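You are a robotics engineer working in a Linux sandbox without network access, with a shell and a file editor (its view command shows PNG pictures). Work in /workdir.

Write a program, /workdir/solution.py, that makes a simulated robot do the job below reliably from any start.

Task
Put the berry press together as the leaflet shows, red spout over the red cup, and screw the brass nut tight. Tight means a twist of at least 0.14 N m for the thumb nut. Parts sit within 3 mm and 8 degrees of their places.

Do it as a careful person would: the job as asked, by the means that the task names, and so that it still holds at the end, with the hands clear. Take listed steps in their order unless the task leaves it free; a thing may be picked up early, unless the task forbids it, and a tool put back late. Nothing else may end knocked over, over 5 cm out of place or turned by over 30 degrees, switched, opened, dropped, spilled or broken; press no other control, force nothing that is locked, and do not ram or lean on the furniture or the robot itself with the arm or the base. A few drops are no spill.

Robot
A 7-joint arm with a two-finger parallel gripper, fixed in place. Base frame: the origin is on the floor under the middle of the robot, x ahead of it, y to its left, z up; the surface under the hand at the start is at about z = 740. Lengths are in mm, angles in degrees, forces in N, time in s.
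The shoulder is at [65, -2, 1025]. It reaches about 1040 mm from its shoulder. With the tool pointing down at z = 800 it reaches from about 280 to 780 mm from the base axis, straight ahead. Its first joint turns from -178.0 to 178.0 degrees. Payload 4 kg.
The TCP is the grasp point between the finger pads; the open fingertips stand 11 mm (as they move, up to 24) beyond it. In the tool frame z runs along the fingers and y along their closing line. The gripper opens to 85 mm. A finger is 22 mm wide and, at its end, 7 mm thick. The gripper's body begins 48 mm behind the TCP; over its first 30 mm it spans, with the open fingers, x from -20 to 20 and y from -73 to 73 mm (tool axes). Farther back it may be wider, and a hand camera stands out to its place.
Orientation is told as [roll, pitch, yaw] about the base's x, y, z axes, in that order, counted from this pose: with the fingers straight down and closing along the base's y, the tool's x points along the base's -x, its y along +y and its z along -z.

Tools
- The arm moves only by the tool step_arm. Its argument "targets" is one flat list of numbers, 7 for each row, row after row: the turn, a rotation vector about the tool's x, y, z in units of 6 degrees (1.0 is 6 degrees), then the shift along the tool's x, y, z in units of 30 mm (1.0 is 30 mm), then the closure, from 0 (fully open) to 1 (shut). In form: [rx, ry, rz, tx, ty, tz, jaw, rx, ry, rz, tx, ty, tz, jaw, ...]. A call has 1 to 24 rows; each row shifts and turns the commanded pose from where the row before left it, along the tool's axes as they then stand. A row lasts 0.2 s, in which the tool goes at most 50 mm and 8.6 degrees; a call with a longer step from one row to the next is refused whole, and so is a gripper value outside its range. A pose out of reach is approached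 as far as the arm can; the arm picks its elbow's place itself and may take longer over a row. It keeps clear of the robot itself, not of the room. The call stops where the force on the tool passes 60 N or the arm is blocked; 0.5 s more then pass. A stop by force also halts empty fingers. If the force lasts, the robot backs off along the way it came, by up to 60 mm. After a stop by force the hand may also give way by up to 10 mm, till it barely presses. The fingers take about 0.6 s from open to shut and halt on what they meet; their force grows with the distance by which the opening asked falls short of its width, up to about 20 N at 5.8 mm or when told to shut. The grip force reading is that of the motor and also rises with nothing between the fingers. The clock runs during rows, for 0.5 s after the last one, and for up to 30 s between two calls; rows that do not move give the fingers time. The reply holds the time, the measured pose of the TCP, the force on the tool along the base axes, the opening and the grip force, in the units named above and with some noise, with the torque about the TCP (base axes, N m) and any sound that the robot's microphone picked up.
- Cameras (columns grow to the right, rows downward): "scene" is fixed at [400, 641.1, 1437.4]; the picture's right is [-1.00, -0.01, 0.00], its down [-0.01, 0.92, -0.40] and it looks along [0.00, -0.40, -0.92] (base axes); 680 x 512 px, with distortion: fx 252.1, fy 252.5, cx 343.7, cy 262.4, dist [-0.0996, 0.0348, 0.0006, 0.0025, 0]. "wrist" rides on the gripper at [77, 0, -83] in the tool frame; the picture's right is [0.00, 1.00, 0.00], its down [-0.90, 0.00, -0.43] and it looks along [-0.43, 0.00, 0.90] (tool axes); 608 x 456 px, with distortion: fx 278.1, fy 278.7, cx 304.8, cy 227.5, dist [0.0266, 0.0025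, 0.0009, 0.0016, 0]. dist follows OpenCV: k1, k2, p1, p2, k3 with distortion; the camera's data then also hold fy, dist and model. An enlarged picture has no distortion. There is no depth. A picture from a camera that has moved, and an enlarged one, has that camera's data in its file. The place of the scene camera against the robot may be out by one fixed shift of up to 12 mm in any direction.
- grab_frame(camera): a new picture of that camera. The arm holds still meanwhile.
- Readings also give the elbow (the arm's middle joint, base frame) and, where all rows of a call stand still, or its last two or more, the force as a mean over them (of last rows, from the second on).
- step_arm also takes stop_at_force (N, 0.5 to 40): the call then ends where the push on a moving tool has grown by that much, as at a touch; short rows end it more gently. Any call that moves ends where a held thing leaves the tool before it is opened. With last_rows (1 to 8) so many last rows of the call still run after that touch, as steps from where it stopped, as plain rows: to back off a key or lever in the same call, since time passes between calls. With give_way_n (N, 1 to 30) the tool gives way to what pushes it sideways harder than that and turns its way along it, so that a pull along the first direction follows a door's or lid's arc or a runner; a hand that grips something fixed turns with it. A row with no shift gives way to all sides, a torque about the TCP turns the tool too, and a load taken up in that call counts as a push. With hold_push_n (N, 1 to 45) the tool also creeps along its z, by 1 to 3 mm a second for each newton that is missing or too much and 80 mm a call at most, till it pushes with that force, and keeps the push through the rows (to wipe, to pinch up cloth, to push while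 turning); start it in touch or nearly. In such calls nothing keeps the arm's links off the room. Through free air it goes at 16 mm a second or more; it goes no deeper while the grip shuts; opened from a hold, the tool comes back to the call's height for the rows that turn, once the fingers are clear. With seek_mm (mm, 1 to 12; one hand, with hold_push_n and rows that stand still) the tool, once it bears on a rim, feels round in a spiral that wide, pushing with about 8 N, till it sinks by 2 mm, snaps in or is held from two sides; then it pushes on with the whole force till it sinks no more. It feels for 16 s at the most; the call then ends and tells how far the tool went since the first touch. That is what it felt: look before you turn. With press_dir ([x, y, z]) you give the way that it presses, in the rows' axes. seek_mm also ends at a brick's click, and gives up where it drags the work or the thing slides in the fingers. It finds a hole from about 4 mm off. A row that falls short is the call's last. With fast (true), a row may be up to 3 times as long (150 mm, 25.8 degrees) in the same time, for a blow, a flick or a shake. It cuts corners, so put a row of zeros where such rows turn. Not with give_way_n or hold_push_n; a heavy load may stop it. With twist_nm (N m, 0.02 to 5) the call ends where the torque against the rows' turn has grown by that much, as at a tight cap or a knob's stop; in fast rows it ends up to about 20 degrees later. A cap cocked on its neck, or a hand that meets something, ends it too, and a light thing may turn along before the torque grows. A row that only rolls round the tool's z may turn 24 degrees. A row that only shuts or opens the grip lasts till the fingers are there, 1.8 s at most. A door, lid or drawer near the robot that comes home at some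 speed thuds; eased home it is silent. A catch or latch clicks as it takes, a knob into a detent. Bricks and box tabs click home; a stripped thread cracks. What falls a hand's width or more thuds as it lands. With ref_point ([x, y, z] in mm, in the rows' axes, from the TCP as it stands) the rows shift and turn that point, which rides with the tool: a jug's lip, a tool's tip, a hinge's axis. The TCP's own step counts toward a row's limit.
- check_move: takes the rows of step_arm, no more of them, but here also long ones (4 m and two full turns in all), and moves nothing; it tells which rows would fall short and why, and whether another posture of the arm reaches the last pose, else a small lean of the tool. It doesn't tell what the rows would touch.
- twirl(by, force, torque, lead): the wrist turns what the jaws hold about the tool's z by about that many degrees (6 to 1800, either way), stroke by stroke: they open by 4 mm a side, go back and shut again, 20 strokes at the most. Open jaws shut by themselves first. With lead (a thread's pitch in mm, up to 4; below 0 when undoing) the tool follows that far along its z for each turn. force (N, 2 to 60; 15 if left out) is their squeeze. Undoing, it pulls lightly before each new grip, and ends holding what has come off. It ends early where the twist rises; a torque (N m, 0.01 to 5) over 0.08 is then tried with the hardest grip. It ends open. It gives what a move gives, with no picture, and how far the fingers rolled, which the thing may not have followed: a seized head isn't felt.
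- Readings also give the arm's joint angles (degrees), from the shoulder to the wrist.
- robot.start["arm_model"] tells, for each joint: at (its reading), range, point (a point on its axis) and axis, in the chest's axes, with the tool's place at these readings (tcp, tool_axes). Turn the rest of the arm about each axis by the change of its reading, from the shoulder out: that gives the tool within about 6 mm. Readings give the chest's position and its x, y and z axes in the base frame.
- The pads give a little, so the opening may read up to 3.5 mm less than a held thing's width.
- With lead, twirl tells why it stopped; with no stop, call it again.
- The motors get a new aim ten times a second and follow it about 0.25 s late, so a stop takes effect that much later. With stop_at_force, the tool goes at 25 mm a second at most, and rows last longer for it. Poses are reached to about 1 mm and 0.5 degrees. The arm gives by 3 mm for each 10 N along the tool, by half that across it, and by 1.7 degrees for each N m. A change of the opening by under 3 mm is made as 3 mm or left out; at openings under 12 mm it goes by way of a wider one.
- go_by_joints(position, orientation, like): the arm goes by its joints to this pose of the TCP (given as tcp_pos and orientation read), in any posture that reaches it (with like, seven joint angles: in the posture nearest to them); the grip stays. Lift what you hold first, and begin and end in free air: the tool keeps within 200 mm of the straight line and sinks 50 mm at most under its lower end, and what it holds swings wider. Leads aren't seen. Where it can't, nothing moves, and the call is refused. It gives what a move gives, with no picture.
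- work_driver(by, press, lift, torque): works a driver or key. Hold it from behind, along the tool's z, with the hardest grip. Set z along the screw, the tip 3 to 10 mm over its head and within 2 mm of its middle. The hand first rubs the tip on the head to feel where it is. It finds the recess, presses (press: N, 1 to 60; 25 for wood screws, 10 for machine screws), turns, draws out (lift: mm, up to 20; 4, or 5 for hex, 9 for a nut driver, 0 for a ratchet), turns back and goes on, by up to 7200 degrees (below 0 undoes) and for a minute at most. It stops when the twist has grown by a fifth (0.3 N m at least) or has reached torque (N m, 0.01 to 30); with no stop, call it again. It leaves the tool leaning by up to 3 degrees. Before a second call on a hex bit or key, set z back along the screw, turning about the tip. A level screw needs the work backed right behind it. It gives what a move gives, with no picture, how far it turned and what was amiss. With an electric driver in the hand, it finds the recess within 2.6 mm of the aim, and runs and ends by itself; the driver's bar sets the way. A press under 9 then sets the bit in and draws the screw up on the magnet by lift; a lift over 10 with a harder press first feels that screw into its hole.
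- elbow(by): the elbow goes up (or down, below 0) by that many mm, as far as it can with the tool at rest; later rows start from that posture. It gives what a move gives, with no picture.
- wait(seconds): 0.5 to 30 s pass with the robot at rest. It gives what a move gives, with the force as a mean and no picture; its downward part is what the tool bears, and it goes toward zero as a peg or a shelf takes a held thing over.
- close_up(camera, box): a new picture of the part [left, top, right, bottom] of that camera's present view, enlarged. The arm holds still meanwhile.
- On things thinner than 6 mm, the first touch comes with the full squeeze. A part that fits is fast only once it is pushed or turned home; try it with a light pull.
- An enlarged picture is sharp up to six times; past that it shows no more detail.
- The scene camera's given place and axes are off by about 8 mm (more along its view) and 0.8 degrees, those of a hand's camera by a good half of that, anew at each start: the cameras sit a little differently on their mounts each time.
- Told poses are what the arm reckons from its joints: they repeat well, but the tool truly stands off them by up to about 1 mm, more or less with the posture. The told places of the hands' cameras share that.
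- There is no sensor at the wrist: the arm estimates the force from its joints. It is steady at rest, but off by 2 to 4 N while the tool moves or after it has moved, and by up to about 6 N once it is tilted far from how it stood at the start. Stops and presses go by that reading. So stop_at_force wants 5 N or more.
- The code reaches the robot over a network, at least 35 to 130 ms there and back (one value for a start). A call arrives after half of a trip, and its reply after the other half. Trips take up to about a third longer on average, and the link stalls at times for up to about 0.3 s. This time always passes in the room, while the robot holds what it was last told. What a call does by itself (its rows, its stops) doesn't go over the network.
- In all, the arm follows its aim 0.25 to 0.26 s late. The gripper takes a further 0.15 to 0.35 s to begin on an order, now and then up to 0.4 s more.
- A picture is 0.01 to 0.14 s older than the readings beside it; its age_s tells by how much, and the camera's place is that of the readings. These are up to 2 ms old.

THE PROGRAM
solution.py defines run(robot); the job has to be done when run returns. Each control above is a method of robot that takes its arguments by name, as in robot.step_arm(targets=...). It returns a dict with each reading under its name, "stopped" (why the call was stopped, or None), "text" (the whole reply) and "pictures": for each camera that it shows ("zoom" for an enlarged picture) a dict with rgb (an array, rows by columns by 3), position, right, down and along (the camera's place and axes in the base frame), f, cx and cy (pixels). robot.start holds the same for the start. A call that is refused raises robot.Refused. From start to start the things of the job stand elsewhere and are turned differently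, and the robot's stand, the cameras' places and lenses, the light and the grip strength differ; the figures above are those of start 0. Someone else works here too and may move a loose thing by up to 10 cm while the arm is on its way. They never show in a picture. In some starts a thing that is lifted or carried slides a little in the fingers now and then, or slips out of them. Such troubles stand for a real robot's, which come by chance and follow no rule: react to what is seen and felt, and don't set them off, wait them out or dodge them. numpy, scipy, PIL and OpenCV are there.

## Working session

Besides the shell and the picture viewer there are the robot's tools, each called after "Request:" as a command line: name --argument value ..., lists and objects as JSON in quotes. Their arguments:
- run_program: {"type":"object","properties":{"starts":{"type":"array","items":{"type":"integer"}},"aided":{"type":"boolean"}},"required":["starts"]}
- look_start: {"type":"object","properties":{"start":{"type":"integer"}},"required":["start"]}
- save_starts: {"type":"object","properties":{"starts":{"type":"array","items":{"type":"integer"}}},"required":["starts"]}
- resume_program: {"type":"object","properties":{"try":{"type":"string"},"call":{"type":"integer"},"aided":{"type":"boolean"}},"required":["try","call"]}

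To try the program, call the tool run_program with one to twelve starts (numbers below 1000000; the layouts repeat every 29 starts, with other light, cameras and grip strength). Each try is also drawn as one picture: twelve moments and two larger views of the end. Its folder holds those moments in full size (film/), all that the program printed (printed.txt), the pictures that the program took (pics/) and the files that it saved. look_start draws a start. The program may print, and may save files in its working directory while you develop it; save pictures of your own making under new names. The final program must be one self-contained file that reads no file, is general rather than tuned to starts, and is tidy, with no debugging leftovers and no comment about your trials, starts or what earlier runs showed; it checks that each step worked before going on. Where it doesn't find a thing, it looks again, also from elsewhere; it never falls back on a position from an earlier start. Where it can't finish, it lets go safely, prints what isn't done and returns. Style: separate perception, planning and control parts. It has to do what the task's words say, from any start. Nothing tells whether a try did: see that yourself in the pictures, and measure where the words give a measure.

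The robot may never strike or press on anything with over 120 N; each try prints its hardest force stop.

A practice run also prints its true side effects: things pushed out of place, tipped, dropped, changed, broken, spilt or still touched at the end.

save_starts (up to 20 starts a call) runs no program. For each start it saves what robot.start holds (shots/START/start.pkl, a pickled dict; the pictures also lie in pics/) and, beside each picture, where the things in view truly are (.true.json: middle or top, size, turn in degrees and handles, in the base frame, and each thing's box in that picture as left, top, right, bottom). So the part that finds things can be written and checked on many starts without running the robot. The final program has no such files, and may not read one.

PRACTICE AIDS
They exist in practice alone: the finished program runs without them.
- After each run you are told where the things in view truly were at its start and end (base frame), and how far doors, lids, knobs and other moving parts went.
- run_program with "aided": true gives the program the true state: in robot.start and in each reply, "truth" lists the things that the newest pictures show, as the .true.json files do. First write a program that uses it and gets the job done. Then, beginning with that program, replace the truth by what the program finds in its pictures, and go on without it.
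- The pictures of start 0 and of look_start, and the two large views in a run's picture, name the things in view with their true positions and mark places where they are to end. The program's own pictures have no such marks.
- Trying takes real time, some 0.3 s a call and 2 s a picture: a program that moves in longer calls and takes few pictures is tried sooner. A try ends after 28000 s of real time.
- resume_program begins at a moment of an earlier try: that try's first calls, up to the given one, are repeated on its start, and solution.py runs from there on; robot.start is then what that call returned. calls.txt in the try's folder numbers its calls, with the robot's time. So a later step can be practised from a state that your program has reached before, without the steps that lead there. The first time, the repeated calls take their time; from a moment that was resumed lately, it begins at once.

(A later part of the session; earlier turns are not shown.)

```bash
cd /workdir; ls; ls runs | tail -30; wc -l src/*; cat dev/l.sh; cat dev/l2.sh; cat dev/build.sh
```

```text
dev
pics
runs
shots
solution.py
src
start0
view
028_start17
028_start18
028_start19
028_start20
028_start21
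028_start22
029_start1
029_start11
029_start15
029_start7
030_start87
030_start88
030_start89
030_start90
030_start91
030_start92
030_start93
030_start94
030_start95
030_start96
030_start97
030_start98
031_start87
031_start88
031_start89
031_start91
031_start92
031_start93
031_start96
031_start98
  107 src/00_head.py
   80 src/10_mesh.py
   98 src/15_shapes.py
   37 src/17_parts.py
  173 src/20_view.py
  129 src/25_fit.py
   49 src/30_calibrate.py
  204 src/32_detect.py
  109 src/40_reach.py
  315 src/42_plan.py
  129 src/44_seats.py
  151 src/60_arm.py
  137 src/70_scout.py
  240 src/80_job.py
 1958 total
#!/bin/bash
# l.sh run from to : compact log between robot times
awk -F'[][]' -v a=${2:-0} -v b=${3:-99999} '$2>=a && $2<=b' /workdir/runs/$1/log.txt | sed -E 's/ moved\([^)]*\)\([^)]*\)//; s/; the commanded pose is now the measured one//; s/([0-9]{3})\.[0-9]/\1/g; s/ dyaw.*//' | cut -c1-${W:-170}
#!/bin/bash
/workdir/dev/l.sh "$@" | grep -v "shut\|go_by_joints (\|follow True" | sed -E 's/ s([01]\.[0-9]+) c[01]\.[0-9]+/ \1/; s/\.[0-9]\b//g' | cut -c1-${W:-130}
#!/bin/bash
cd /workdir; cat src/*.py > solution.py; [ "$1" = final ] || cat dev/trace.py >> solution.py; python -c "exec(open('solution.py').read())" 
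rm -f log.txt
```

```bash
cd /workdir; cat src/80_job*
```

```text
class Fitter:
    """Picks up one part and puts it into its seat."""

    NUDGES = ((0, 0, 0), (0, 0, 0), (1.3, 0, 3), (-1.3, 0, -3), (0, 1.3, 3), (0, -1.3, -3),
              (1.9, 1.9, 0), (-1.9, -1.9, 0), (1.9, -1.9, 0), (-1.9, 1.9, 0))

    def __init__(self, scout, part):
        self.scout, self.arm, self.reach, self.world, self.part = scout, scout.arm, scout.reach, scout.world, part
        self.plan = self.held = self.origin = self.doubted = None
        self.failed = []
        self.seat_in_doubt = self.seat_rechecked = False

    def fit(self):
        """Works on the part until the pictures show it in its place."""
        trouble = "it wouldn't stay in its place"
        for _ in range(ATTEMPTS):
            try:
                self.scout.locate(self.part)
                if self.seat_in_doubt and not is_seated(self.world, self.part):
                    self.scout.locate_foot()
                    self.seat_in_doubt, self.seat_rechecked = False, True
                if is_seated(self.world, self.part):
                    self.world.fitted.add(self.part)
                    return
                if self.part is CRANK and not self.world.on_rod(self.world.poses[CRANK]):
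                    self.scout.locate_square()
                self.plan = choose_plan(self.reach, self.world, self.part, self.failed)
                if self.plan is None:
                    raise Mishap("there is no safe way to take hold of it")
                self.pick_up()
                self.put_down(self.carry(self.plan.seat), self.plan.drop)
            except Mishap as mishap:
                trouble = mishap
                self.recover()
        raise Impasse(f"the {self.part.name} could not be fitted: {trouble}")

    def approach(self):
        """Closes in on the part, looking on the way whether it is still there; returns its pose.

        One poor view doesn't count against a place that has been confirmed since the last such view."""
        grip, pose = self.plan.grip, self.world.poses[self.part]
        confirmed = self.doubted is not None and self.part.distance(self.doubted, pose) < 4
        self.scout.travel(grip.backed(pose @ inverse(self.plan.held), BACK_OFF), grip.width + 2 * grip.play)
        for back in (BACK_OFF, 28):
            self.arm.go([grip.backed(pose @ inverse(self.plan.held), back)], 15)
            fit = remeasure(self.part, pose, self.scout.close_view(self.part, pose), 1.5)
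            if fit.quality > DOUBTFUL and self.part.distance(fit.pose, pose) < 4.5:
                pose = fit.pose
            elif not confirmed:
                self.doubted = self.world.poses[self.part]
                self.failed.pop()
                self.arm.go([grip.backed(pose @ inverse(self.plan.held), BACK_OFF)], 15)
                raise Mishap("it is no longer where it was")
        return pose

    def pick_up(self):
        """Grips the part and lifts it. The grip counts as failed until the part is seen in the jaws."""
        self.failed.append(self.world.poses[self.part] @ inverse(self.plan.held))
        grip, pose = self.plan.grip, self.approach()
        if not self.arm.feel(pose @ inverse(self.plan.held), 9):
            self.arm.follow([grip.backed(self.arm.aim, BACK_OFF)], 10)
            raise Mishap("the hand met something on its way")
        self.arm.jaws(0)
        if abs(self.arm.opening - grip.width) > 6:
            self.let_go()
            raise Mishap("the jaws didn't close on it as planned")
        self.held, self.origin = inverse(self.arm.tool) @ pose, pose
        self.arm.go([shift(z=self.world.rise(pose, self.plan.seat.pose)) @ self.arm.aim], 8)
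        self.watch()
        self.failed.pop()

    def watch(self):
        """Measures the part in the jaws and returns its pose."""
        view = self.scout.close_view(self.part, self.arm.tool @ self.held, 10)
        tool = self.scout.eyes.tool_at(view)
        fit = follow_in_hand(self.part, tool @ self.held, view, tool)
        if fit.quality < DOUBTFUL or not self.is_holding():
            raise Mishap("it isn't in the jaws as it should be")
        self.held = inverse(tool) @ fit.pose
        return fit.pose

    def is_holding(self):
        return self.held is not None and self.arm.opening > self.plan.grip.width / 2

    def hold_at(self, pose):
        """The tool's pose that puts the held part at this pose."""
        return pose @ inverse(self.held)

    def bring(self, goal):
        """Takes the tool to the goal by a way on which the held part clears everything."""
        load = np.vstack([apply(self.held, self.part.points), hand_points(self.plan.grip.width)])
        self.arm.transit(*Planner(self.reach, self.world, self.part).route(self.arm.aim, self.arm.joints, goal, load), goal)

    def carry(self, seat):
        """Brings the part over its seat; returns the seat as it is seen from there."""
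        over, threads = shift(z=seat.entry) @ seat.pose, self.world.on_rod(seat.pose)
        if threads and self.world.on_rod(self.origin):
            start = self.arm.aim @ self.held
            self.arm.go([self.hold_at(between(start, over, k / 12)) for k in range(1, 13)])
            return seat
        goal = shift(z=10) @ self.hold_at(over)
        landmark, pose = (SQUARE, self.world.poses[SQUARE]) if threads and self.part is CRANK else (ROD, self.world.poses[FOOT])
        screens = [hand_shape(self.arm.opening)[0], self.part.mesh.at(self.held)]
        station = sighting_pose(self.reach, goal, screens, apply(pose, landmark.middle)) if threads else None
        self.bring(goal if station is None else station)
        self.seat_in_doubt = bool(seat.gates)
        if station is not None:
            seat = replace(seat, pose=self.sight(landmark, pose) @ seat.pose)
        self.watch()
        self.arm.go([shift(z=10 + seat.entry) @ self.hold_at(seat.pose)], 20)
        return seat

    def sight(self, landmark, pose):
        """The small move of the seat that a close look at the rod's tip or the auger's square calls for.

        Where glare hides that, the foot as a whole still shows whether the press has stayed in its place."""
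        screens = [self.part.mesh.at(self.arm.tool @ self.held)] + self.world.meshes(pose, self.part, FOOT, SQUARE)
        for part, expected in ((landmark, pose), (FOOT, self.world.poses[FOOT])):
            view = self.scout.eyes.look(apply(expected, part.points), [] if part is SQUARE else screens)
            fit = remeasure(part, expected, view, 1.2)
            if fit.score > LIKELY and separation(fit.pose, expected)[0] < 3.5:
                return np.eye(4) if part is FOOT else at_height(fit.pose, pose[2, 3]) @ inverse(pose)
        if not self.seat_rechecked:
            raise Mishap(f"the {landmark.name} isn't where it was")
        return np.eye(4)

    def put_down(self, seat, drop):
        """Lowers the part past the heights at which it may catch, then into its seat, and lets go."""
        def lower(pose, height):
            self.arm.feel(self.hold_at(shift(z=height) @ pose))
            return self.watch()[2, 3] < pose[2, 3] + height + 3.2

        for gate in seat.gates:
            for x, y, yaw in self.NUDGES:
                lower(seat.pose, gate + 6)
                if lower(seat.pose @ shift(x, y) @ turn(Z, 0 if self.part.is_round else yaw), max(gate - 8, drop)):
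                    break
            else:
                self.failed.append(self.arm.aim)
                raise Mishap("it catches on the way into its place")
        self.arm.feel(self.hold_at(shift(z=drop - 1) @ seat.pose))
        self.world.note(self.part, seat.pose)
        self.let_go()

    def let_go(self):
        grip = self.plan.grip
        self.held = None
        self.arm.jaws(grip.width + 2 * RELEASE_PLAY)
        self.arm.go([grip.backed(self.arm.aim, BACK_OFF)], 12)

    def recover(self):
        """Frees the hand after a mishap: a part still in the jaws is set down, a lost one is expected below them."""
        if self.held is None:
            return
        self.arm.jaws(0)
        pose = self.arm.tool @ self.held
        with suppress(Mishap):
            if self.is_holding():
                self.world.note(self.part, pose)
                self.set_aside()
            else:
                over_seat = np.linalg.norm((pose - self.plan.seat.pose)[:2, 3]) < 8
                self.world.note(self.part, self.plan.seat.pose if over_seat else at_height(pose, self.world.table - 200))
        with suppress(Mishap):
            self.let_go()

    def set_aside(self):
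        """Lowers the held part onto a free place on the table, or else onto the place that it came from."""
        planner, seats = Planner(self.reach, self.world, self.part), table_seats(self.world, self.part)
        plan = seats and planner.best_put(planner.releases(seats), self.plan.grip, self.held)
        pose = plan.seat.pose if plan else self.origin
        if self.world.on_rod(self.arm.aim @ self.held):
            self.arm.go([shift(z=self.world.rise(self.arm.aim @ self.held, pose) + 10) @ self.arm.aim], 8)
        if not self.world.on_rod(pose):
            self.bring(shift(z=50) @ self.hold_at(pose))
        self.arm.feel(shift(z=-4) @ self.hold_at(pose))
        self.world.note(self.part, pose)


def screw_down(scout, torque):
    """Screws the nut down in quarter turns about the rod; tells whether it then resists with that torque."""
    arm, world, opening = scout.arm, scout.world, 29 + 2 * RELEASE_PLAY
    height = (inverse(world.poses[FOOT]) @ world.poses[NUT])[2, 3]
    centre, travel = apply(world.poses[NUT], (0, 0, 11.5)), max(height - NUT_HOME, 0)
    stance = screwing_stance(scout.reach, world, centre)
    if stance is None:
        raise Impasse("the hand can't turn the nut where the press stands")
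    facing, lean = stance
    scout.travel(nut_hold(centre, facing, lean) @ shift(z=-BACK_OFF), opening)
    try:
        if not arm.feel(nut_hold(centre, facing, lean)):
            raise Mishap("the hand met something on its way to the nut")
        for stroke in range(int(4 * travel / THREAD_PITCH) + 6):
            level = centre - Z * min(stroke * THREAD_PITCH / 4, travel)
            arc = [nut_hold(level, facing + angle, lean) for angle in STROKE]
            arm.go(arc[::-1] if stroke else arc[5::-1])
            arm.jaws(0)
            arm.follow(arc[1:])
            arm.jaws(opening)
        arm.go(arc[:5:-1])
        return arm.meets_twist(torque)
    finally:
        arm.jaws(opening)
        arm.go([arm.aim @ shift(z=-BACK_OFF)], 12)


def tighten(scout):
    """Turns the nut until it resists and the pictures show it down on the crank."""
    world = scout.world
    for torque in (0.22, 0.22, 0.22, 0.2, 0.18, 0.17):
        resists = False
        with suppress(Mishap):
            resists = screw_down(scout, torque)
        scout.locate(NUT)
        if not world.on_rod(world.poses[NUT]):
            Fitter(scout, NUT).fit()
            continue
        world.fitted.add(NUT)
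        if resists and (inverse(world.poses[FOOT]) @ world.poses[NUT])[2, 3] < NUT_HOME + 3:
            return
    raise Impasse("the nut did not come tight")


def run(robot):
    arm, world = Arm(robot), World(740.0)
    scout = Scout(arm, world)
    try:
        scout.survey(scout.find_foot())
        scout.locate_foot()
        for part in list(PLACES) * 2:
            if part not in world.fitted:
                Fitter(scout, part).fit()
        tighten(scout)
        print("The press is put together and its nut is tight.")
    except (Impasse, robot.Refused) as trouble:
        arm.follow([at_height(arm.aim, max(arm.aim[2, 3], world.travel_level))])
        missing = [part.name for part in PLACES if part not in world.fitted]
        print(f"Not done: {trouble}. Still to fit: {', '.join(missing) or 'nothing'}; the nut is not known to be tight.")
```

```bash
cd /workdir; ls runs/031_start92 | head -30; ls runs/031_start92 | wc -l; grep -n -i "mishap\|plan" runs/031_start92/log.txt | cut -c1-200 | head -50
```

```text
calls.txt
film
film.png
log.txt
o001.pkl
o001_foot_inspect.jpg
o002.pkl
o002_pulp_inspect.jpg
o003.pkl
o003_pulp_approach.jpg
o004.pkl
o004_pulp_approach.jpg
o005.pkl
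o005_pulp_watch.jpg
o006.pkl
o006_pulp_watch.jpg
o007.pkl
o007_pulp_watch.jpg
o008.pkl
o008_pulp_watch.jpg
o009.pkl
o009_pulp_watch.jpg
o010.pkl
o010_pulp_watch.jpg
o011.pkl
o011_pulp_watch.jpg
o012.pkl
o012_pulp_watch.jpg
o013.pkl
o013_pulp_watch.jpg
843
17:[123] PLAN pulp cup c0.9 -39/20>-59/20 d0 S0 play10 seat(280.5 666.0 756.0)
56:[187] MISHAP it catches on the way into its place
62:[232] PLAN pulp cup c0.2 8/5>31/5 d0 S0 play10 seat(280.4 665.9 756.0)
74:[298] PLAN juice cup c0.1 57/20>16/20 d0 S0 play10 seat(402.6 533.7 756.0)
110:[350] MISHAP it catches on the way into its place
116:[396] PLAN juice cup c0.5 8/20>46/20 d0 S0 play10 seat(402.7 533.5 756.0)
153:[456] MISHAP it catches on the way into its place
160:[502] PLAN juice cup c1.4 8/20>76/20 d0 S0 play10 seat(402.6 533.5 756.0)
197:[562] MISHAP it catches on the way into its place
203:[611] PLAN juice cup c0.2 8/5>30/5 d0 S0 play10 seat(402.6 533.5 756.0)
215:[678] PLAN bowl c2.2 -27/40>-34/40 d0 S0 play9 seat(341.6 599.8 824.0)
260:[758] MISHAP it catches on the way into its place
267:[814] PLAN bowl c6.2 27/40>-34/40 d0 S0 play9 seat(341.7 599.6 824.0)
313:[898] MISHAP it catches on the way into its place
319:[954] PLAN bowl c3.9 -19/40>-82/40 d0 S0 play9 seat(341.6 599.6 824.0)
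367:[1045] MISHAP it catches on the way into its place
374:[1102] PLAN bowl c3.5 37/40>55/40 d0 S0 play9 seat(341.8 599.9 824.0)
413:[1169] MISHAP it catches on the way into its place
419:[1223] PLAN bowl c7.3 37/40>55/40 d0 S0 play9 seat(341.6 599.7 824.0)
461:[1294] MISHAP it catches on the way into its place
468:[1347] PLAN bowl c11.2 35/40>55/40 d0 S0 play9 seat(341.7 599.5 824.0)
511:[1422] MISHAP it catches on the way into its place
517:[1477] PLAN bowl c7.9 -104/40>-82/40 d0 S0 play9 seat(341.7 599.6 824.0)
566:[1569] MISHAP it catches on the way into its place
572:[1626] PLAN bowl c12.6 -60/40>-40/40 d0 S0 play9 seat(341.8 599.7 824.0)
615:[1710] MISHAP it catches on the way into its place
621:[1766] PLAN bowl c15.5 37/40>55/40 d0 S0 play9 seat(342.0 599.8 824.0)
665:[1840] MISHAP it catches on the way into its place
671:[1894] PLAN bowl c11.9 -103/40>-82/40 d0 S0 play9 seat(341.8 599.8 824.0)
720:[1987] MISHAP it catches on the way into its place
```

```bash
cd /workdir; cat src/00_head.py src/17_parts.py src/70_scout.py
```

```text
"""Assembles the berry press in the leaflet's order and tightens its thumb nut.

The file has five parts: geometry (frames and the shapes of the parts), perception (finding and
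measuring the parts in pictures), planning (reach, clearance, choice of grips), control (moving
the arm and the gripper) and the job itself. Lengths are in mm, angles in degrees.
"""
import itertools
from contextlib import suppress
from copy import copy
from dataclasses import dataclass, replace
from functools import cache, cached_property

import cv2
import numpy as np
from scipy import ndimage
from scipy.optimize import least_squares
from scipy.spatial import ConvexHull, cKDTree
from scipy.spatial.transform import Rotation

# ======================================================================================
# Geometry
# ======================================================================================

X, Y, Z = np.eye(3)
TOOL_DOWN = np.diag([-1.0, 1.0, -1.0])
OVERTURN = np.diag([-1.0, 1.0, -1.0, 1.0])


def unit(v):
    return v / np.maximum(np.linalg.norm(v, axis=-1, keepdims=True), 1e-9)


def wrap(angle, period=360.0):
    return (angle + period / 2) % period - period / 2


def frame(position=(0, 0, 0), axes=None):
    pose = np.eye(4)
    pose[:3, 3] = position
    if axes is not None:
        pose[:3, :3] = axes
    return pose


def shift(x=0.0, y=0.0, z=0.0):
    return frame((x, y, z))


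def turn(axis, angle):
    return frame(axes=Rotation.from_rotvec(np.asarray(axis, float) * angle, degrees=True).as_matrix())


def twist(vector):
    """The pose for three shifts followed by a rotation vector."""
    return frame(vector[:3], Rotation.from_rotvec(vector[3:], degrees=True).as_matrix())


def untwist(pose):
    return np.r_[pose[:3, 3], Rotation.from_matrix(pose[:3, :3]).as_rotvec(degrees=True)]


def inverse(pose):
    return frame(-pose[:3, :3].T @ pose[:3, 3], pose[:3, :3].T)


def apply(pose, points):
    return np.asarray(points, float) @ pose[:3, :3].T + pose[:3, 3]


def bearing(vector):
    return float(np.degrees(np.arctan2(vector[1], vector[0])))


def heading(angle):
    return np.array([np.cos(np.radians(angle)), np.sin(np.radians(angle)), 0.0])


def angle_between(a, b):
    return float(np.degrees(np.arccos(np.clip(unit(a) @ unit(b), -1, 1))))


def tilt(pose):
    return angle_between(pose[:3, 2], Z)


def aligned(pose, direction, pivot=(0, 0, 0)):
    """The pose turned the least about its own point `pivot` so that its z is `direction`."""
    axis = unit(np.cross(pose[:3, 2], direction))
    centre = frame(apply(pose, pivot))
    return centre @ turn(axis, angle_between(pose[:3, 2], direction)) @ inverse(centre) @ pose


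def between(a, b, share):
    rotation = untwist(inverse(a) @ b)[3:]
    return frame(a[:3, 3] + share * (b[:3, 3] - a[:3, 3]), (a @ turn(rotation, share))[:3, :3])


def separation(a, b):
    """Distance and angle between two poses."""
    step = untwist(inverse(a) @ b)
    return float(np.linalg.norm(step[:3])), float(np.linalg.norm(step[3:]))



def tool_pose(reading):
    spin = Rotation.from_euler("xyz", reading["orientation"], degrees=True)
    return frame(reading["tcp_pos"], spin.as_matrix() @ TOOL_DOWN)


class Part:
    """A kind of thing: its shape, the ways it can rest on the table, and how clearly its edges show."""

    def __init__(self, name, mesh, is_round, lies=(), clarity=1.0):
        self.name, self.mesh, self.is_round, self.clarity = name, mesh, is_round, clarity
        self.points, self.point_faces = mesh.scatter(3.0)
        self.middle = (self.points.min(axis=0) + self.points.max(axis=0)) / 2
        self.radius = np.linalg.norm(self.points - self.middle, axis=1).max()
        self.rests = []
        for lie in (np.eye(4), *lies):
            lie = lie @ frame(-self.middle)
            lie = shift(z=-apply(lie, self.points)[:, 2].min()) @ lie
            yaws = [0] if is_round and abs(lie[2, 2]) > 0.99 else range(0, 360, 15)
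            self.rests += [turn(Z, yaw) @ lie for yaw in yaws]

    def distance(self, pose, other):
        return float(np.linalg.norm(apply(pose, self.middle) - apply(other, self.middle)))

    def is_turned_alike(self, pose, other):
        return (angle_between(pose[:3, 2], other[:3, 2]) if self.is_round else separation(pose, other)[1]) < 25


FOOT = Part("foot", foot_shape(), False)
BOARD = Part("drying board", board_shape(), False)
PULP_CUP = Part("pulp cup", cup_shape(CREAM), True, [turn(Y, 87), OVERTURN], clarity=0.95)
JUICE_CUP = Part("juice cup", cup_shape(RED), True, [turn(Y, 87), OVERTURN])
BOWL = Part("bowl", bowl_shape(), False, [turn(X, 90), turn(X, -90), OVERTURN], clarity=0.9)
SIEVE = Part("sieve", sieve_shape(), True, [turn(Y, 61), turn(Y, 90), OVERTURN], clarity=0.95)
AUGER = Part("auger", auger_shape(), True, [turn(Y, 67), turn(Y, 109)])
HOPPER = Part("hopper", hopper_shape(), True, [turn(Y, 58), turn(Y, 88), OVERTURN])
CRANK = Part("crank", crank_shape(), False, [turn(X, 90), turn(X, -90), turn(Y, 159)])
NUT = Part("nut", nut_shape(), True, [turn(Y, 90), OVERTURN], clarity=1.1)
ROD = Part("rod", rod_shape(ROD_TOP - 25), True)
SQUARE = Part("auger's square", square_shape(), False)
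CUPS = (PULP_CUP, JUICE_CUP)


# ======================================================================================
# The job
# ======================================================================================

class Scout:
    """Moves the camera about to find and measure things, and keeps the world up to date."""

    STATIONS = ((32, 690, 40, 18), (18, 600, -75, 35), (0, 700, 0, 14), (-18, 560, 75, 35),
                (-30, 640, -45, 15), (-33, 420, 15, 30), (0, 420, 0, 30), (33, 470, 0, 30))

    def __init__(self, arm, world):
        self.arm, self.reach, self.world, self.eyes = arm, arm.reach, world, Eyes(arm)
        self.sightings, self.confirmed = {}, set()

    def travel(self, goal, opening=85):
        """Takes the empty hand up, round and down to the goal."""
        up, over = (self.reach.overhead(pose, self.world.travel_level) for pose in (self.arm.aim, goal))
        self.arm.transit(up, over, goal, opening)

    def tour(self, stations):
        """Pauses at each of the stations that the arm can get to."""
        for station in stations:
            with suppress(Mishap):
                self.travel(self.reach.overhead(station, 0))
                yield station

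    def wide_views(self, stations):
        return (self.eyes.look() for _ in self.tour(stations))

    def find_foot(self):
        """A rough pose of the press's foot, from a pan across the table."""
        level, start, fits = self.world.travel_level + 20, self.reach.bearing(self.arm.tool), []
        stations = [self.reach.polar(np.clip(start + aside, -110, 110), 480, level) @ hand(0, 30) for aside in (0, 45, -45, -90, 90)]
        for view in self.wide_views(stations):
            centre = self.reach.polar(self.reach.bearing(view.pose), 650, self.world.table)[:3, 3]
            fits += detect(FOOT, Volume([view], centre, 420), [view])
            if any(fit.quality > LIKELY for fit in fits):
                break
        if not fits:
            raise Impasse("the press's foot is nowhere to be seen")
        return best_of(fits).pose

    def survey(self, foot):
        """Looks at the table round the foot from all sides and notes the loose parts and what else stands there."""
        middle, world = self.reach.bearing(foot), self.world
        views = list(self.wide_views(self.reach.polar(middle + aside, radius, world.travel_level) @ hand(facing, lean)
                                     for aside, radius, facing, lean in self.STATIONS))
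        if len(views) < 3:
            raise Impasse("the arm can't move over the table")
        if not world.poses:
            self.eyes.mount[:] = calibrate(views, self.eyes.camera)
        centre = self.reach.polar(middle, self.reach.radius(foot) - 80, world.table)[:3, 3]
        volume = Volume(views, centre, 520)
        for part in (FOOT, BOARD, *PLACES):
            if part not in world.fitted:
                self.sightings[part] = fits = detect(part, volume, views)
                best, rival = ([fit.quality for fit in fits] + [0, 0])[:2]
                if best > (LIKELY if part is BOARD else 0):
                    world.note(part, fits[0].pose)
                self.confirmed = self.confirmed | {part} if best > max(rival + 0.15, LIKELY) else self.confirmed - {part}
        world.poses.setdefault(FOOT, foot)
        clutter = carve(views, [part.mesh.at(pose) for part, pose in world.poses.items()], centre, 520)
        world.clutter = clutter[np.any(np.abs(apply(inverse(world.poses[FOOT]), clutter)[:, :2]) > (160, 90), axis=1)]

    def close_view(self, part, pose, margin=6.0):
        outline = apply(pose, part.middle + (part.points - part.middle) * (1 + margin / part.radius))
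        return self.eyes.look(outline, self.world.meshes(pose, part))

    def close_views(self, part, pose, stations):
        """Enlarged pictures, from the next two stations, of the place where a part is expected."""
        views = [self.close_view(part, pose, 15) for _ in itertools.islice(self.tour(stations), 2)]
        if not views:
            raise Mishap(f"the camera can't get a view of the {part.name}")
        return views

    def guesses(self, part):
        """Where the part may be: its last known pose, then what wider and wider searches turn up."""
        if part in self.world.poses:
            last = self.world.poses[part]
            yield last
            ground = at_height(last, self.world.table)
            views = list(itertools.islice(self.wide_views(viewpoints(self.reach, self.world, part, ground)), 3))
            yield from [fit.pose for fit in detect(part, Volume(views, ground[:3, 3], 240), views)[:2] if fit.quality > 0.3]
        self.survey(self.world.poses[FOOT])
        yield from [fit.pose for fit in self.sightings[part][:4]]

    def inspect(self, part, guess, enough):
        """The best fit of the part near the guess; one that is fair but not good `enough` is checked from two more sides."""
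        stations, doubt = viewpoints(self.reach, self.world, part, guess), self.world.doubts(part)
        views = self.close_views(part, guess, stations)
        fit = identify(part, guess, views, doubt)
        if DOUBTFUL < fit.quality < enough:
            fit = identify(part, fit.pose, views + self.close_views(part, fit.pose, stations), doubt)
        return fit

    def locate(self, part):
        """Finds the part and measures its pose.

        Away from a confirmed place a look-alike is likelier, so more proof is asked; but a part that has
        no such place yet must be on the table, and then the best of the passable fits is taken."""
        world, fits = self.world, []
        world.fitted.discard(part)
        last = world.poses[part] if part in self.confirmed else None
        for guess in self.guesses(part):
            is_near = last is not None and part.distance(guess, last) < 130
            with suppress(Mishap):
                fit = self.inspect(part, guess, FAIR if is_near else SURE)
                if fit.quality > (PASSABLE if is_near else GOOD):
                    break
                fits.append(fit)
        else:
            if last is not None or not fits or best_of(fits).quality < PASSABLE:
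                raise Impasse(f"the {part.name} is nowhere to be seen")
            fit = best_of(fits)
        if part not in world.poses or part.distance(fit.pose, world.poses[part]) > 25:
            world.clear(apply(fit.pose, part.points))
        world.note(part, fit.pose)
        self.confirmed.add(part)

    def locate_foot(self):
        """Measures the foot; if it has been moved, what stands on it went along, but the cups need a new look."""
        world, before = self.world, self.world.poses[FOOT]
        self.locate(FOOT)
        world.table, move = world.poses[FOOT][2, 3], world.poses[FOOT] @ inverse(before)
        world.poses.update({part: move @ world.poses[part] for part in world.fitted})
        world.fitted.add(FOOT)
        if separation(before, world.poses[FOOT])[0] > 4:
            world.fitted -= set(CUPS)

    def locate_square(self):
        """Measures how the square end of the fitted auger is turned."""
        auger = self.world.poses[AUGER]
        views = self.close_views(SQUARE, auger, viewpoints(self.reach, self.world, SQUARE, auger))
        fits = [measure(SQUARE, auger @ turn(Z, yaw), views, 1.0, spin=6) for yaw in range(0, 90, 15)]
        self.world.poses[SQUARE] = max(fits, key=lambda fit: fit.score).pose
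```

```bash
cd /workdir; sed -n 1,62p runs/031_start92/log.txt | cut -c1-220
```

```text
[9] detect foot 1 ['0.82(344 603)', '0.24(520 622)', '0.22(513 654)']
[16]    go_by_joints (82 50 -34 32 16 87 36) -> (84 45 -41 54 61 99 -105) (180.1 129.5) 7.9 
[25]    go_by_joints (84 45 -41 54 61 99 -105) -> (81 46 -0 35 16 98 -46) (102.5 32.6) 3.9 
[64] mount (2.77 0.73 9.11 -0.68 -0.58 -0.55)
[64] detect foot 8 ['0.80(341 600)', '0.25(429 762)', '0.19(498 703)']
[64] detect drying board 8 ['0.80(474 335)', '0.42(477 48)', '0.41(539 109)']
[64] detect pulp cup 8 ['0.86(255 504)', '0.46(73 900)', '0.40(10 977)']
[64] detect juice cup 8 ['0.75(419 238)', '0.38(110 554)', '0.23(504 612)']
[64] detect bowl 8 ['0.78(154 774)', '0.33(587 34)', '0.26(574 6)']
[64] detect sieve 8 ['0.88(124 553)', '0.31(399 187)', '0.26(402 237)']
[64] detect auger 8 ['0.81(209 413)', '0.51(257 504)', '0.37(187 431)']
[64] detect hopper 8 ['0.79(582 452)', '0.24(579 38)', '0.23(56 923)']
[64] detect crank 8 ['0.86(354 405)', '0.34(306 368)', '0.32(317 358)']
[64] detect nut 8 ['0.78(486 366)', '0.23(-75 851)', '0.18(-84 871)']
[105] o1 inspect foot s0.78 c0.88 at(341.5 599.9 743.7) tilt 0.0 moved(0.1 0.1 -0.4)(0.0 0.0 0.1) err(0.5 -0.1 3.4) ttilt 0 dyaw -0.3
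[123] o2 inspect pulp cup s0.92 c0.91 at(256.3 503.7 742.6) tilt 0.4 moved(1.1 -0.7 2.6)(-0.2 0.4 0.0) err(1.5 -0.2 2.6) ttilt 0 dyaw 27.0
[123] PLAN pulp cup c0.9 -39/20>-59/20 d0 S0 play10 seat(280.5 666.0 756.0)
[139] o3 approach pulp cup s0.70 c0.86 at(257.1 502.7 740.2) tilt 0.4 moved(0.8 -1.0 0.0)(0.0 -0.0 -0.0) err(2.3 -1.2 0.2) ttilt 0 dyaw 27.0
[141] o4 approach pulp cup s0.55 c0.81 at(256.5 501.5 740.2) tilt 0.4 moved(-0.7 -1.2 0.0)(0.0 -0.0 0.0) err(1.6 -2.4 0.2) ttilt 0 dyaw 27.0
[145]   shut 55.4
[147] o5 watch pulp cup s0.96 c0.93 at(259.1 500.7 792.7) tilt 0.7 moved(2.7 -0.5 3.1)(0.6 -0.0 -0.0) err(3.3 -1.5 2.7) ttilt 0 dyaw 27.0
[153] o6 watch pulp cup s0.95 c0.91 at(280.2 665.9 796.8) tilt 0.3 moved(0.0 0.0 -0.0)(0.0 -0.0 -0.0) err(2.3 -2.1 3.8) ttilt 0 dyaw 27.4
[157] o7 watch pulp cup s0.97 c0.93 at(280.2 666.1 766.5) tilt 0.2 moved(0.0 0.0 0.0)(0.0 -0.0 -0.0) err(2.2 -1.9 3.5) ttilt 0 dyaw 26.9
[158]   follow True {'stop_at_force': 8.0} off(1.0 -0.8 3.4) 0.1deg at (276 666 812) F (-0.5 -2.3 4.3) w 55.4 (81 61 3 53 18 60 -75)  []
[158] o8 watch pulp cup s0.98 c0.88 at(281.2 664.8 759.6) tilt 0.1 moved(-0.1 -0.0 -0.0)(-0.0 0.1 0.0) err(2.2 -2.2 3.6) ttilt 0 dyaw 26.9
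[160] o9 watch pulp cup s0.97 c0.92 at(280.0 665.2 766.6) tilt 0.1 moved(-0.0 0.0 0.0)(0.0 0.0 -0.0) err(3.0 -2.8 3.6) ttilt 0 dyaw 26.9
[161]   follow True {'stop_at_force': 8.0} off(1.1 -0.6 3.5) 0.2deg at (276 667 812) F (1.8 -1.6 4.9) w 55.4 (81 61 3 53 18 60 -75)  []
[161] o10 watch pulp cup s0.98 c0.88 at(281.3 664.9 759.7) tilt 0.1 moved(-0.0 -0.0 -0.0)(-0.0 0.0 -0.0) err(2.3 -2.1 3.7) ttilt 0 dyaw 27.8
[162] o11 watch pulp cup s0.96 c0.94 at(280.3 665.1 767.2) tilt 0.0 moved(-0.0 0.0 0.0)(0.0 0.0 -0.0) err(2.3 -1.8 3.2) ttilt 0 dyaw 26.8
[164]   follow True {'stop_at_force': 8.0} off(-0.1 -0.3 3.3) 0.1deg at (276 667 812) F (-0.2 -0.6 4.0) w 55.4 (81 61 3 53 18 60 -75)  []
[164] o12 watch pulp cup s0.98 c0.90 at(281.3 664.9 759.6) tilt 0.2 moved(-0.1 0.0 0.0)(0.0 0.1 0.0) err(2.4 -2.1 3.6) ttilt 0 dyaw 26.8
[165] o13 watch pulp cup s0.97 c0.85 at(280.3 665.9 766.0) tilt 0.2 moved(-0.0 0.0 0.0)(0.0 0.0 -0.0) err(2.4 -2.1 3.0) ttilt 0 dyaw 26.8
[167]   follow True {'stop_at_force': 8.0} off(2.0 -1.0 3.5) 0.3deg at (276 667 812) F (1.5 -1.3 4.8) w 55.4 (82 61 3 52 18 61 -76)  []
[167] o14 watch pulp cup s0.98 c0.90 at(281.0 664.9 759.6) tilt 0.2 moved(-0.1 -0.0 0.0)(-0.0 0.1 -0.0) err(2.0 -2.0 3.6) ttilt 1 dyaw 27.7
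[168] o15 watch pulp cup s0.97 c0.92 at(279.9 665.6 766.3) tilt 0.2 moved(-0.0 0.0 -0.0)(0.0 0.0 -0.0) err(1.9 -2.3 3.3) ttilt 0 dyaw 27.7
[170]   follow False {'stop_at_force': 8.0} off(0.8 -1.6 3.6) 0.2deg at (276 667 812) F (1.4 -0.3 0.3) w 55.4 (81 61 3 52 18 61 -75) stopped in row 2: the force on the tool changed by as much as was asked; the commanded 
[170]   follow True {'stop_at_force': 8.0} off(0.8 -1.6 3.4) 0.1deg at (276 667 812) F (0.0 -3.8 5.1) w 55.4 (81 61 3 53 18 60 -76)  []
[170] o16 watch pulp cup s0.97 c0.92 at(281.3 665.0 759.9) tilt 0.0 moved(-0.1 -0.0 -0.0)(-0.0 0.1 -0.0) err(2.3 -1.9 3.9) ttilt 0 dyaw 27.7
[172] o17 watch pulp cup s0.96 c0.95 at(280.1 666.2 765.9) tilt 0.2 moved(0.0 0.0 0.0)(0.0 -0.0 -0.0) err(3.2 -1.8 2.9) ttilt 0 dyaw 27.7
[174]   follow False {'stop_at_force': 8.0} off(0.9 -0.3 3.5) 0.1deg at (275 666 812) F (0.7 -0.2 0.4) w 55.4 (81 61 3 53 18 60 -76) stopped in row 2: the force on the tool changed by as much as was asked; the commanded 
[175]   follow True {'stop_at_force': 8.0} off(1.0 -0.1 3.4) 0.2deg at (276 666 812) F (2.2 -1.8 3.2) w 55.4 (82 61 4 53 18 60 -76)  []
[175] o18 watch pulp cup s0.96 c0.95 at(281.0 664.6 759.5) tilt 0.3 moved(-0.1 -0.0 0.0)(-0.0 0.1 0.0) err(3.0 -2.4 3.5) ttilt 0 dyaw 27.6
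[176] o19 watch pulp cup s0.97 c0.91 at(280.2 665.5 766.2) tilt 0.3 moved(0.0 0.0 0.0)(0.0 -0.0 -0.0) err(2.3 -2.5 3.2) ttilt 0 dyaw 27.7
[178]   follow True {'stop_at_force': 8.0} off(-0.6 -1.6 3.5) 0.3deg at (277 667 812) F (0.5 -4.4 3.0) w 55.4 (81 61 3 52 18 60 -75)  []
[178] o20 watch pulp cup s0.98 c0.90 at(281.9 665.3 759.7) tilt 0.4 moved(-0.1 -0.0 0.0)(-0.0 0.1 0.0) err(3.1 -2.6 3.7) ttilt 0 dyaw 27.7
[179] o21 watch pulp cup s0.98 c0.91 at(280.6 665.8 766.0) tilt 0.3 moved(0.0 0.0 -0.0)(0.0 -0.0 0.0) err(2.5 -2.2 4.0) ttilt 0 dyaw 27.7
[180]   follow True {'stop_at_force': 8.0} off(2.3 -0.1 3.9) 0.6deg at (275 666 813) F (2.6 0.8 5.3) w 55.4 (82 61 4 54 19 59 -76)  []
[180] o22 watch pulp cup s0.97 c0.86 at(280.8 664.4 759.8) tilt 0.5 moved(-0.1 -0.0 0.0)(-0.0 0.1 0.0) err(2.6 -1.7 3.8) ttilt 1 dyaw 27.6
[182] o23 watch pulp cup s0.98 c0.90 at(279.9 665.8 765.7) tilt 0.2 moved(0.0 0.0 -0.0)(0.0 -0.0 -0.0) err(2.8 -2.2 3.7) ttilt 0 dyaw 27.7
[183]   follow True {'stop_at_force': 8.0} off(-0.4 1.1 3.2) 0.4deg at (276 666 812) F (0.4 0.7 2.5) w 55.4 (82 60 4 54 18 59 -76)  []
[183] o24 watch pulp cup s0.97 c0.94 at(281.1 664.5 759.5) tilt 0.4 moved(-0.2 -0.1 0.0)(-0.1 0.2 0.0) err(2.2 -2.6 3.5) ttilt 0 dyaw 27.7
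[184] o25 watch pulp cup s0.98 c0.91 at(280.0 665.8 766.7) tilt 0.2 moved(-0.0 0.0 -0.0)(0.0 0.0 0.0) err(3.1 -2.2 3.7) ttilt 0 dyaw 27.7
[186]   follow False {'stop_at_force': 8.0} off(2.4 -2.3 3.6) 0.6deg at (276 667 812) F (2.9 -2.1 0.6) w 55.4 (82 61 4 52 18 61 -76) stopped in row 2: the force on the tool changed by as much as was asked; the commanded 
[187]   follow False {'stop_at_force': 8.0} off(2.3 -2.7 3.5) 0.3deg at (276 667 812) F (2.9 -1.4 1.6) w 55.4 (82 61 4 53 18 60 -76) stopped in row 1: the force on the tool changed by as much as was asked; the commanded 
[187] o26 watch pulp cup s0.98 c0.94 at(281.4 664.8 759.6) tilt 0.2 moved(-0.0 -0.0 -0.0)(-0.0 0.0 -0.0) err(2.4 -2.0 3.6) ttilt 1 dyaw 26.9
[187] MISHAP it catches on the way into its place
[188]   shut 55.4
[199]   follow False {'stop_at_force': 8.0} off(0.1 0.4 7.5) 0.1deg at (152 653 796) F (0.8 0.8 0.4) w 55.4 (80 49 -1 83 -4 27 13) stopped in row 6: the force on the tool changed by as much as was asked; the commanded po
[200]   follow False {'stop_at_force': 8.0} off(-0.0 0.7 7.4) 0.4deg at (152 654 796) F (-0.4 0.1 1.0) w 55.4 (80 50 -2 83 -4 27 13) stopped in row 1: the force on the tool changed by as much as was asked; the commanded 
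[218] o27 inspect pulp cup s0.96 c0.88 at(152.8 655.1 742.5) tilt 0.4 moved(-1.5 -2.9 2.5)(-0.3 0.3 -0.0) err(0.9 0.2 2.5) ttilt 0 dyaw 27.0
[232] o28 inspect foot s0.78 c0.87 at(341.5 599.8 743.6) tilt 0.0 moved(-0.0 -0.1 3.6)(0.0 0.0 0.0) err(0.5 -0.2 3.4) ttilt 0 dyaw -0.2
[232] PLAN pulp cup c0.2 8/5>31/5 d0 S0 play10 seat(280.4 665.9 756.0)
```

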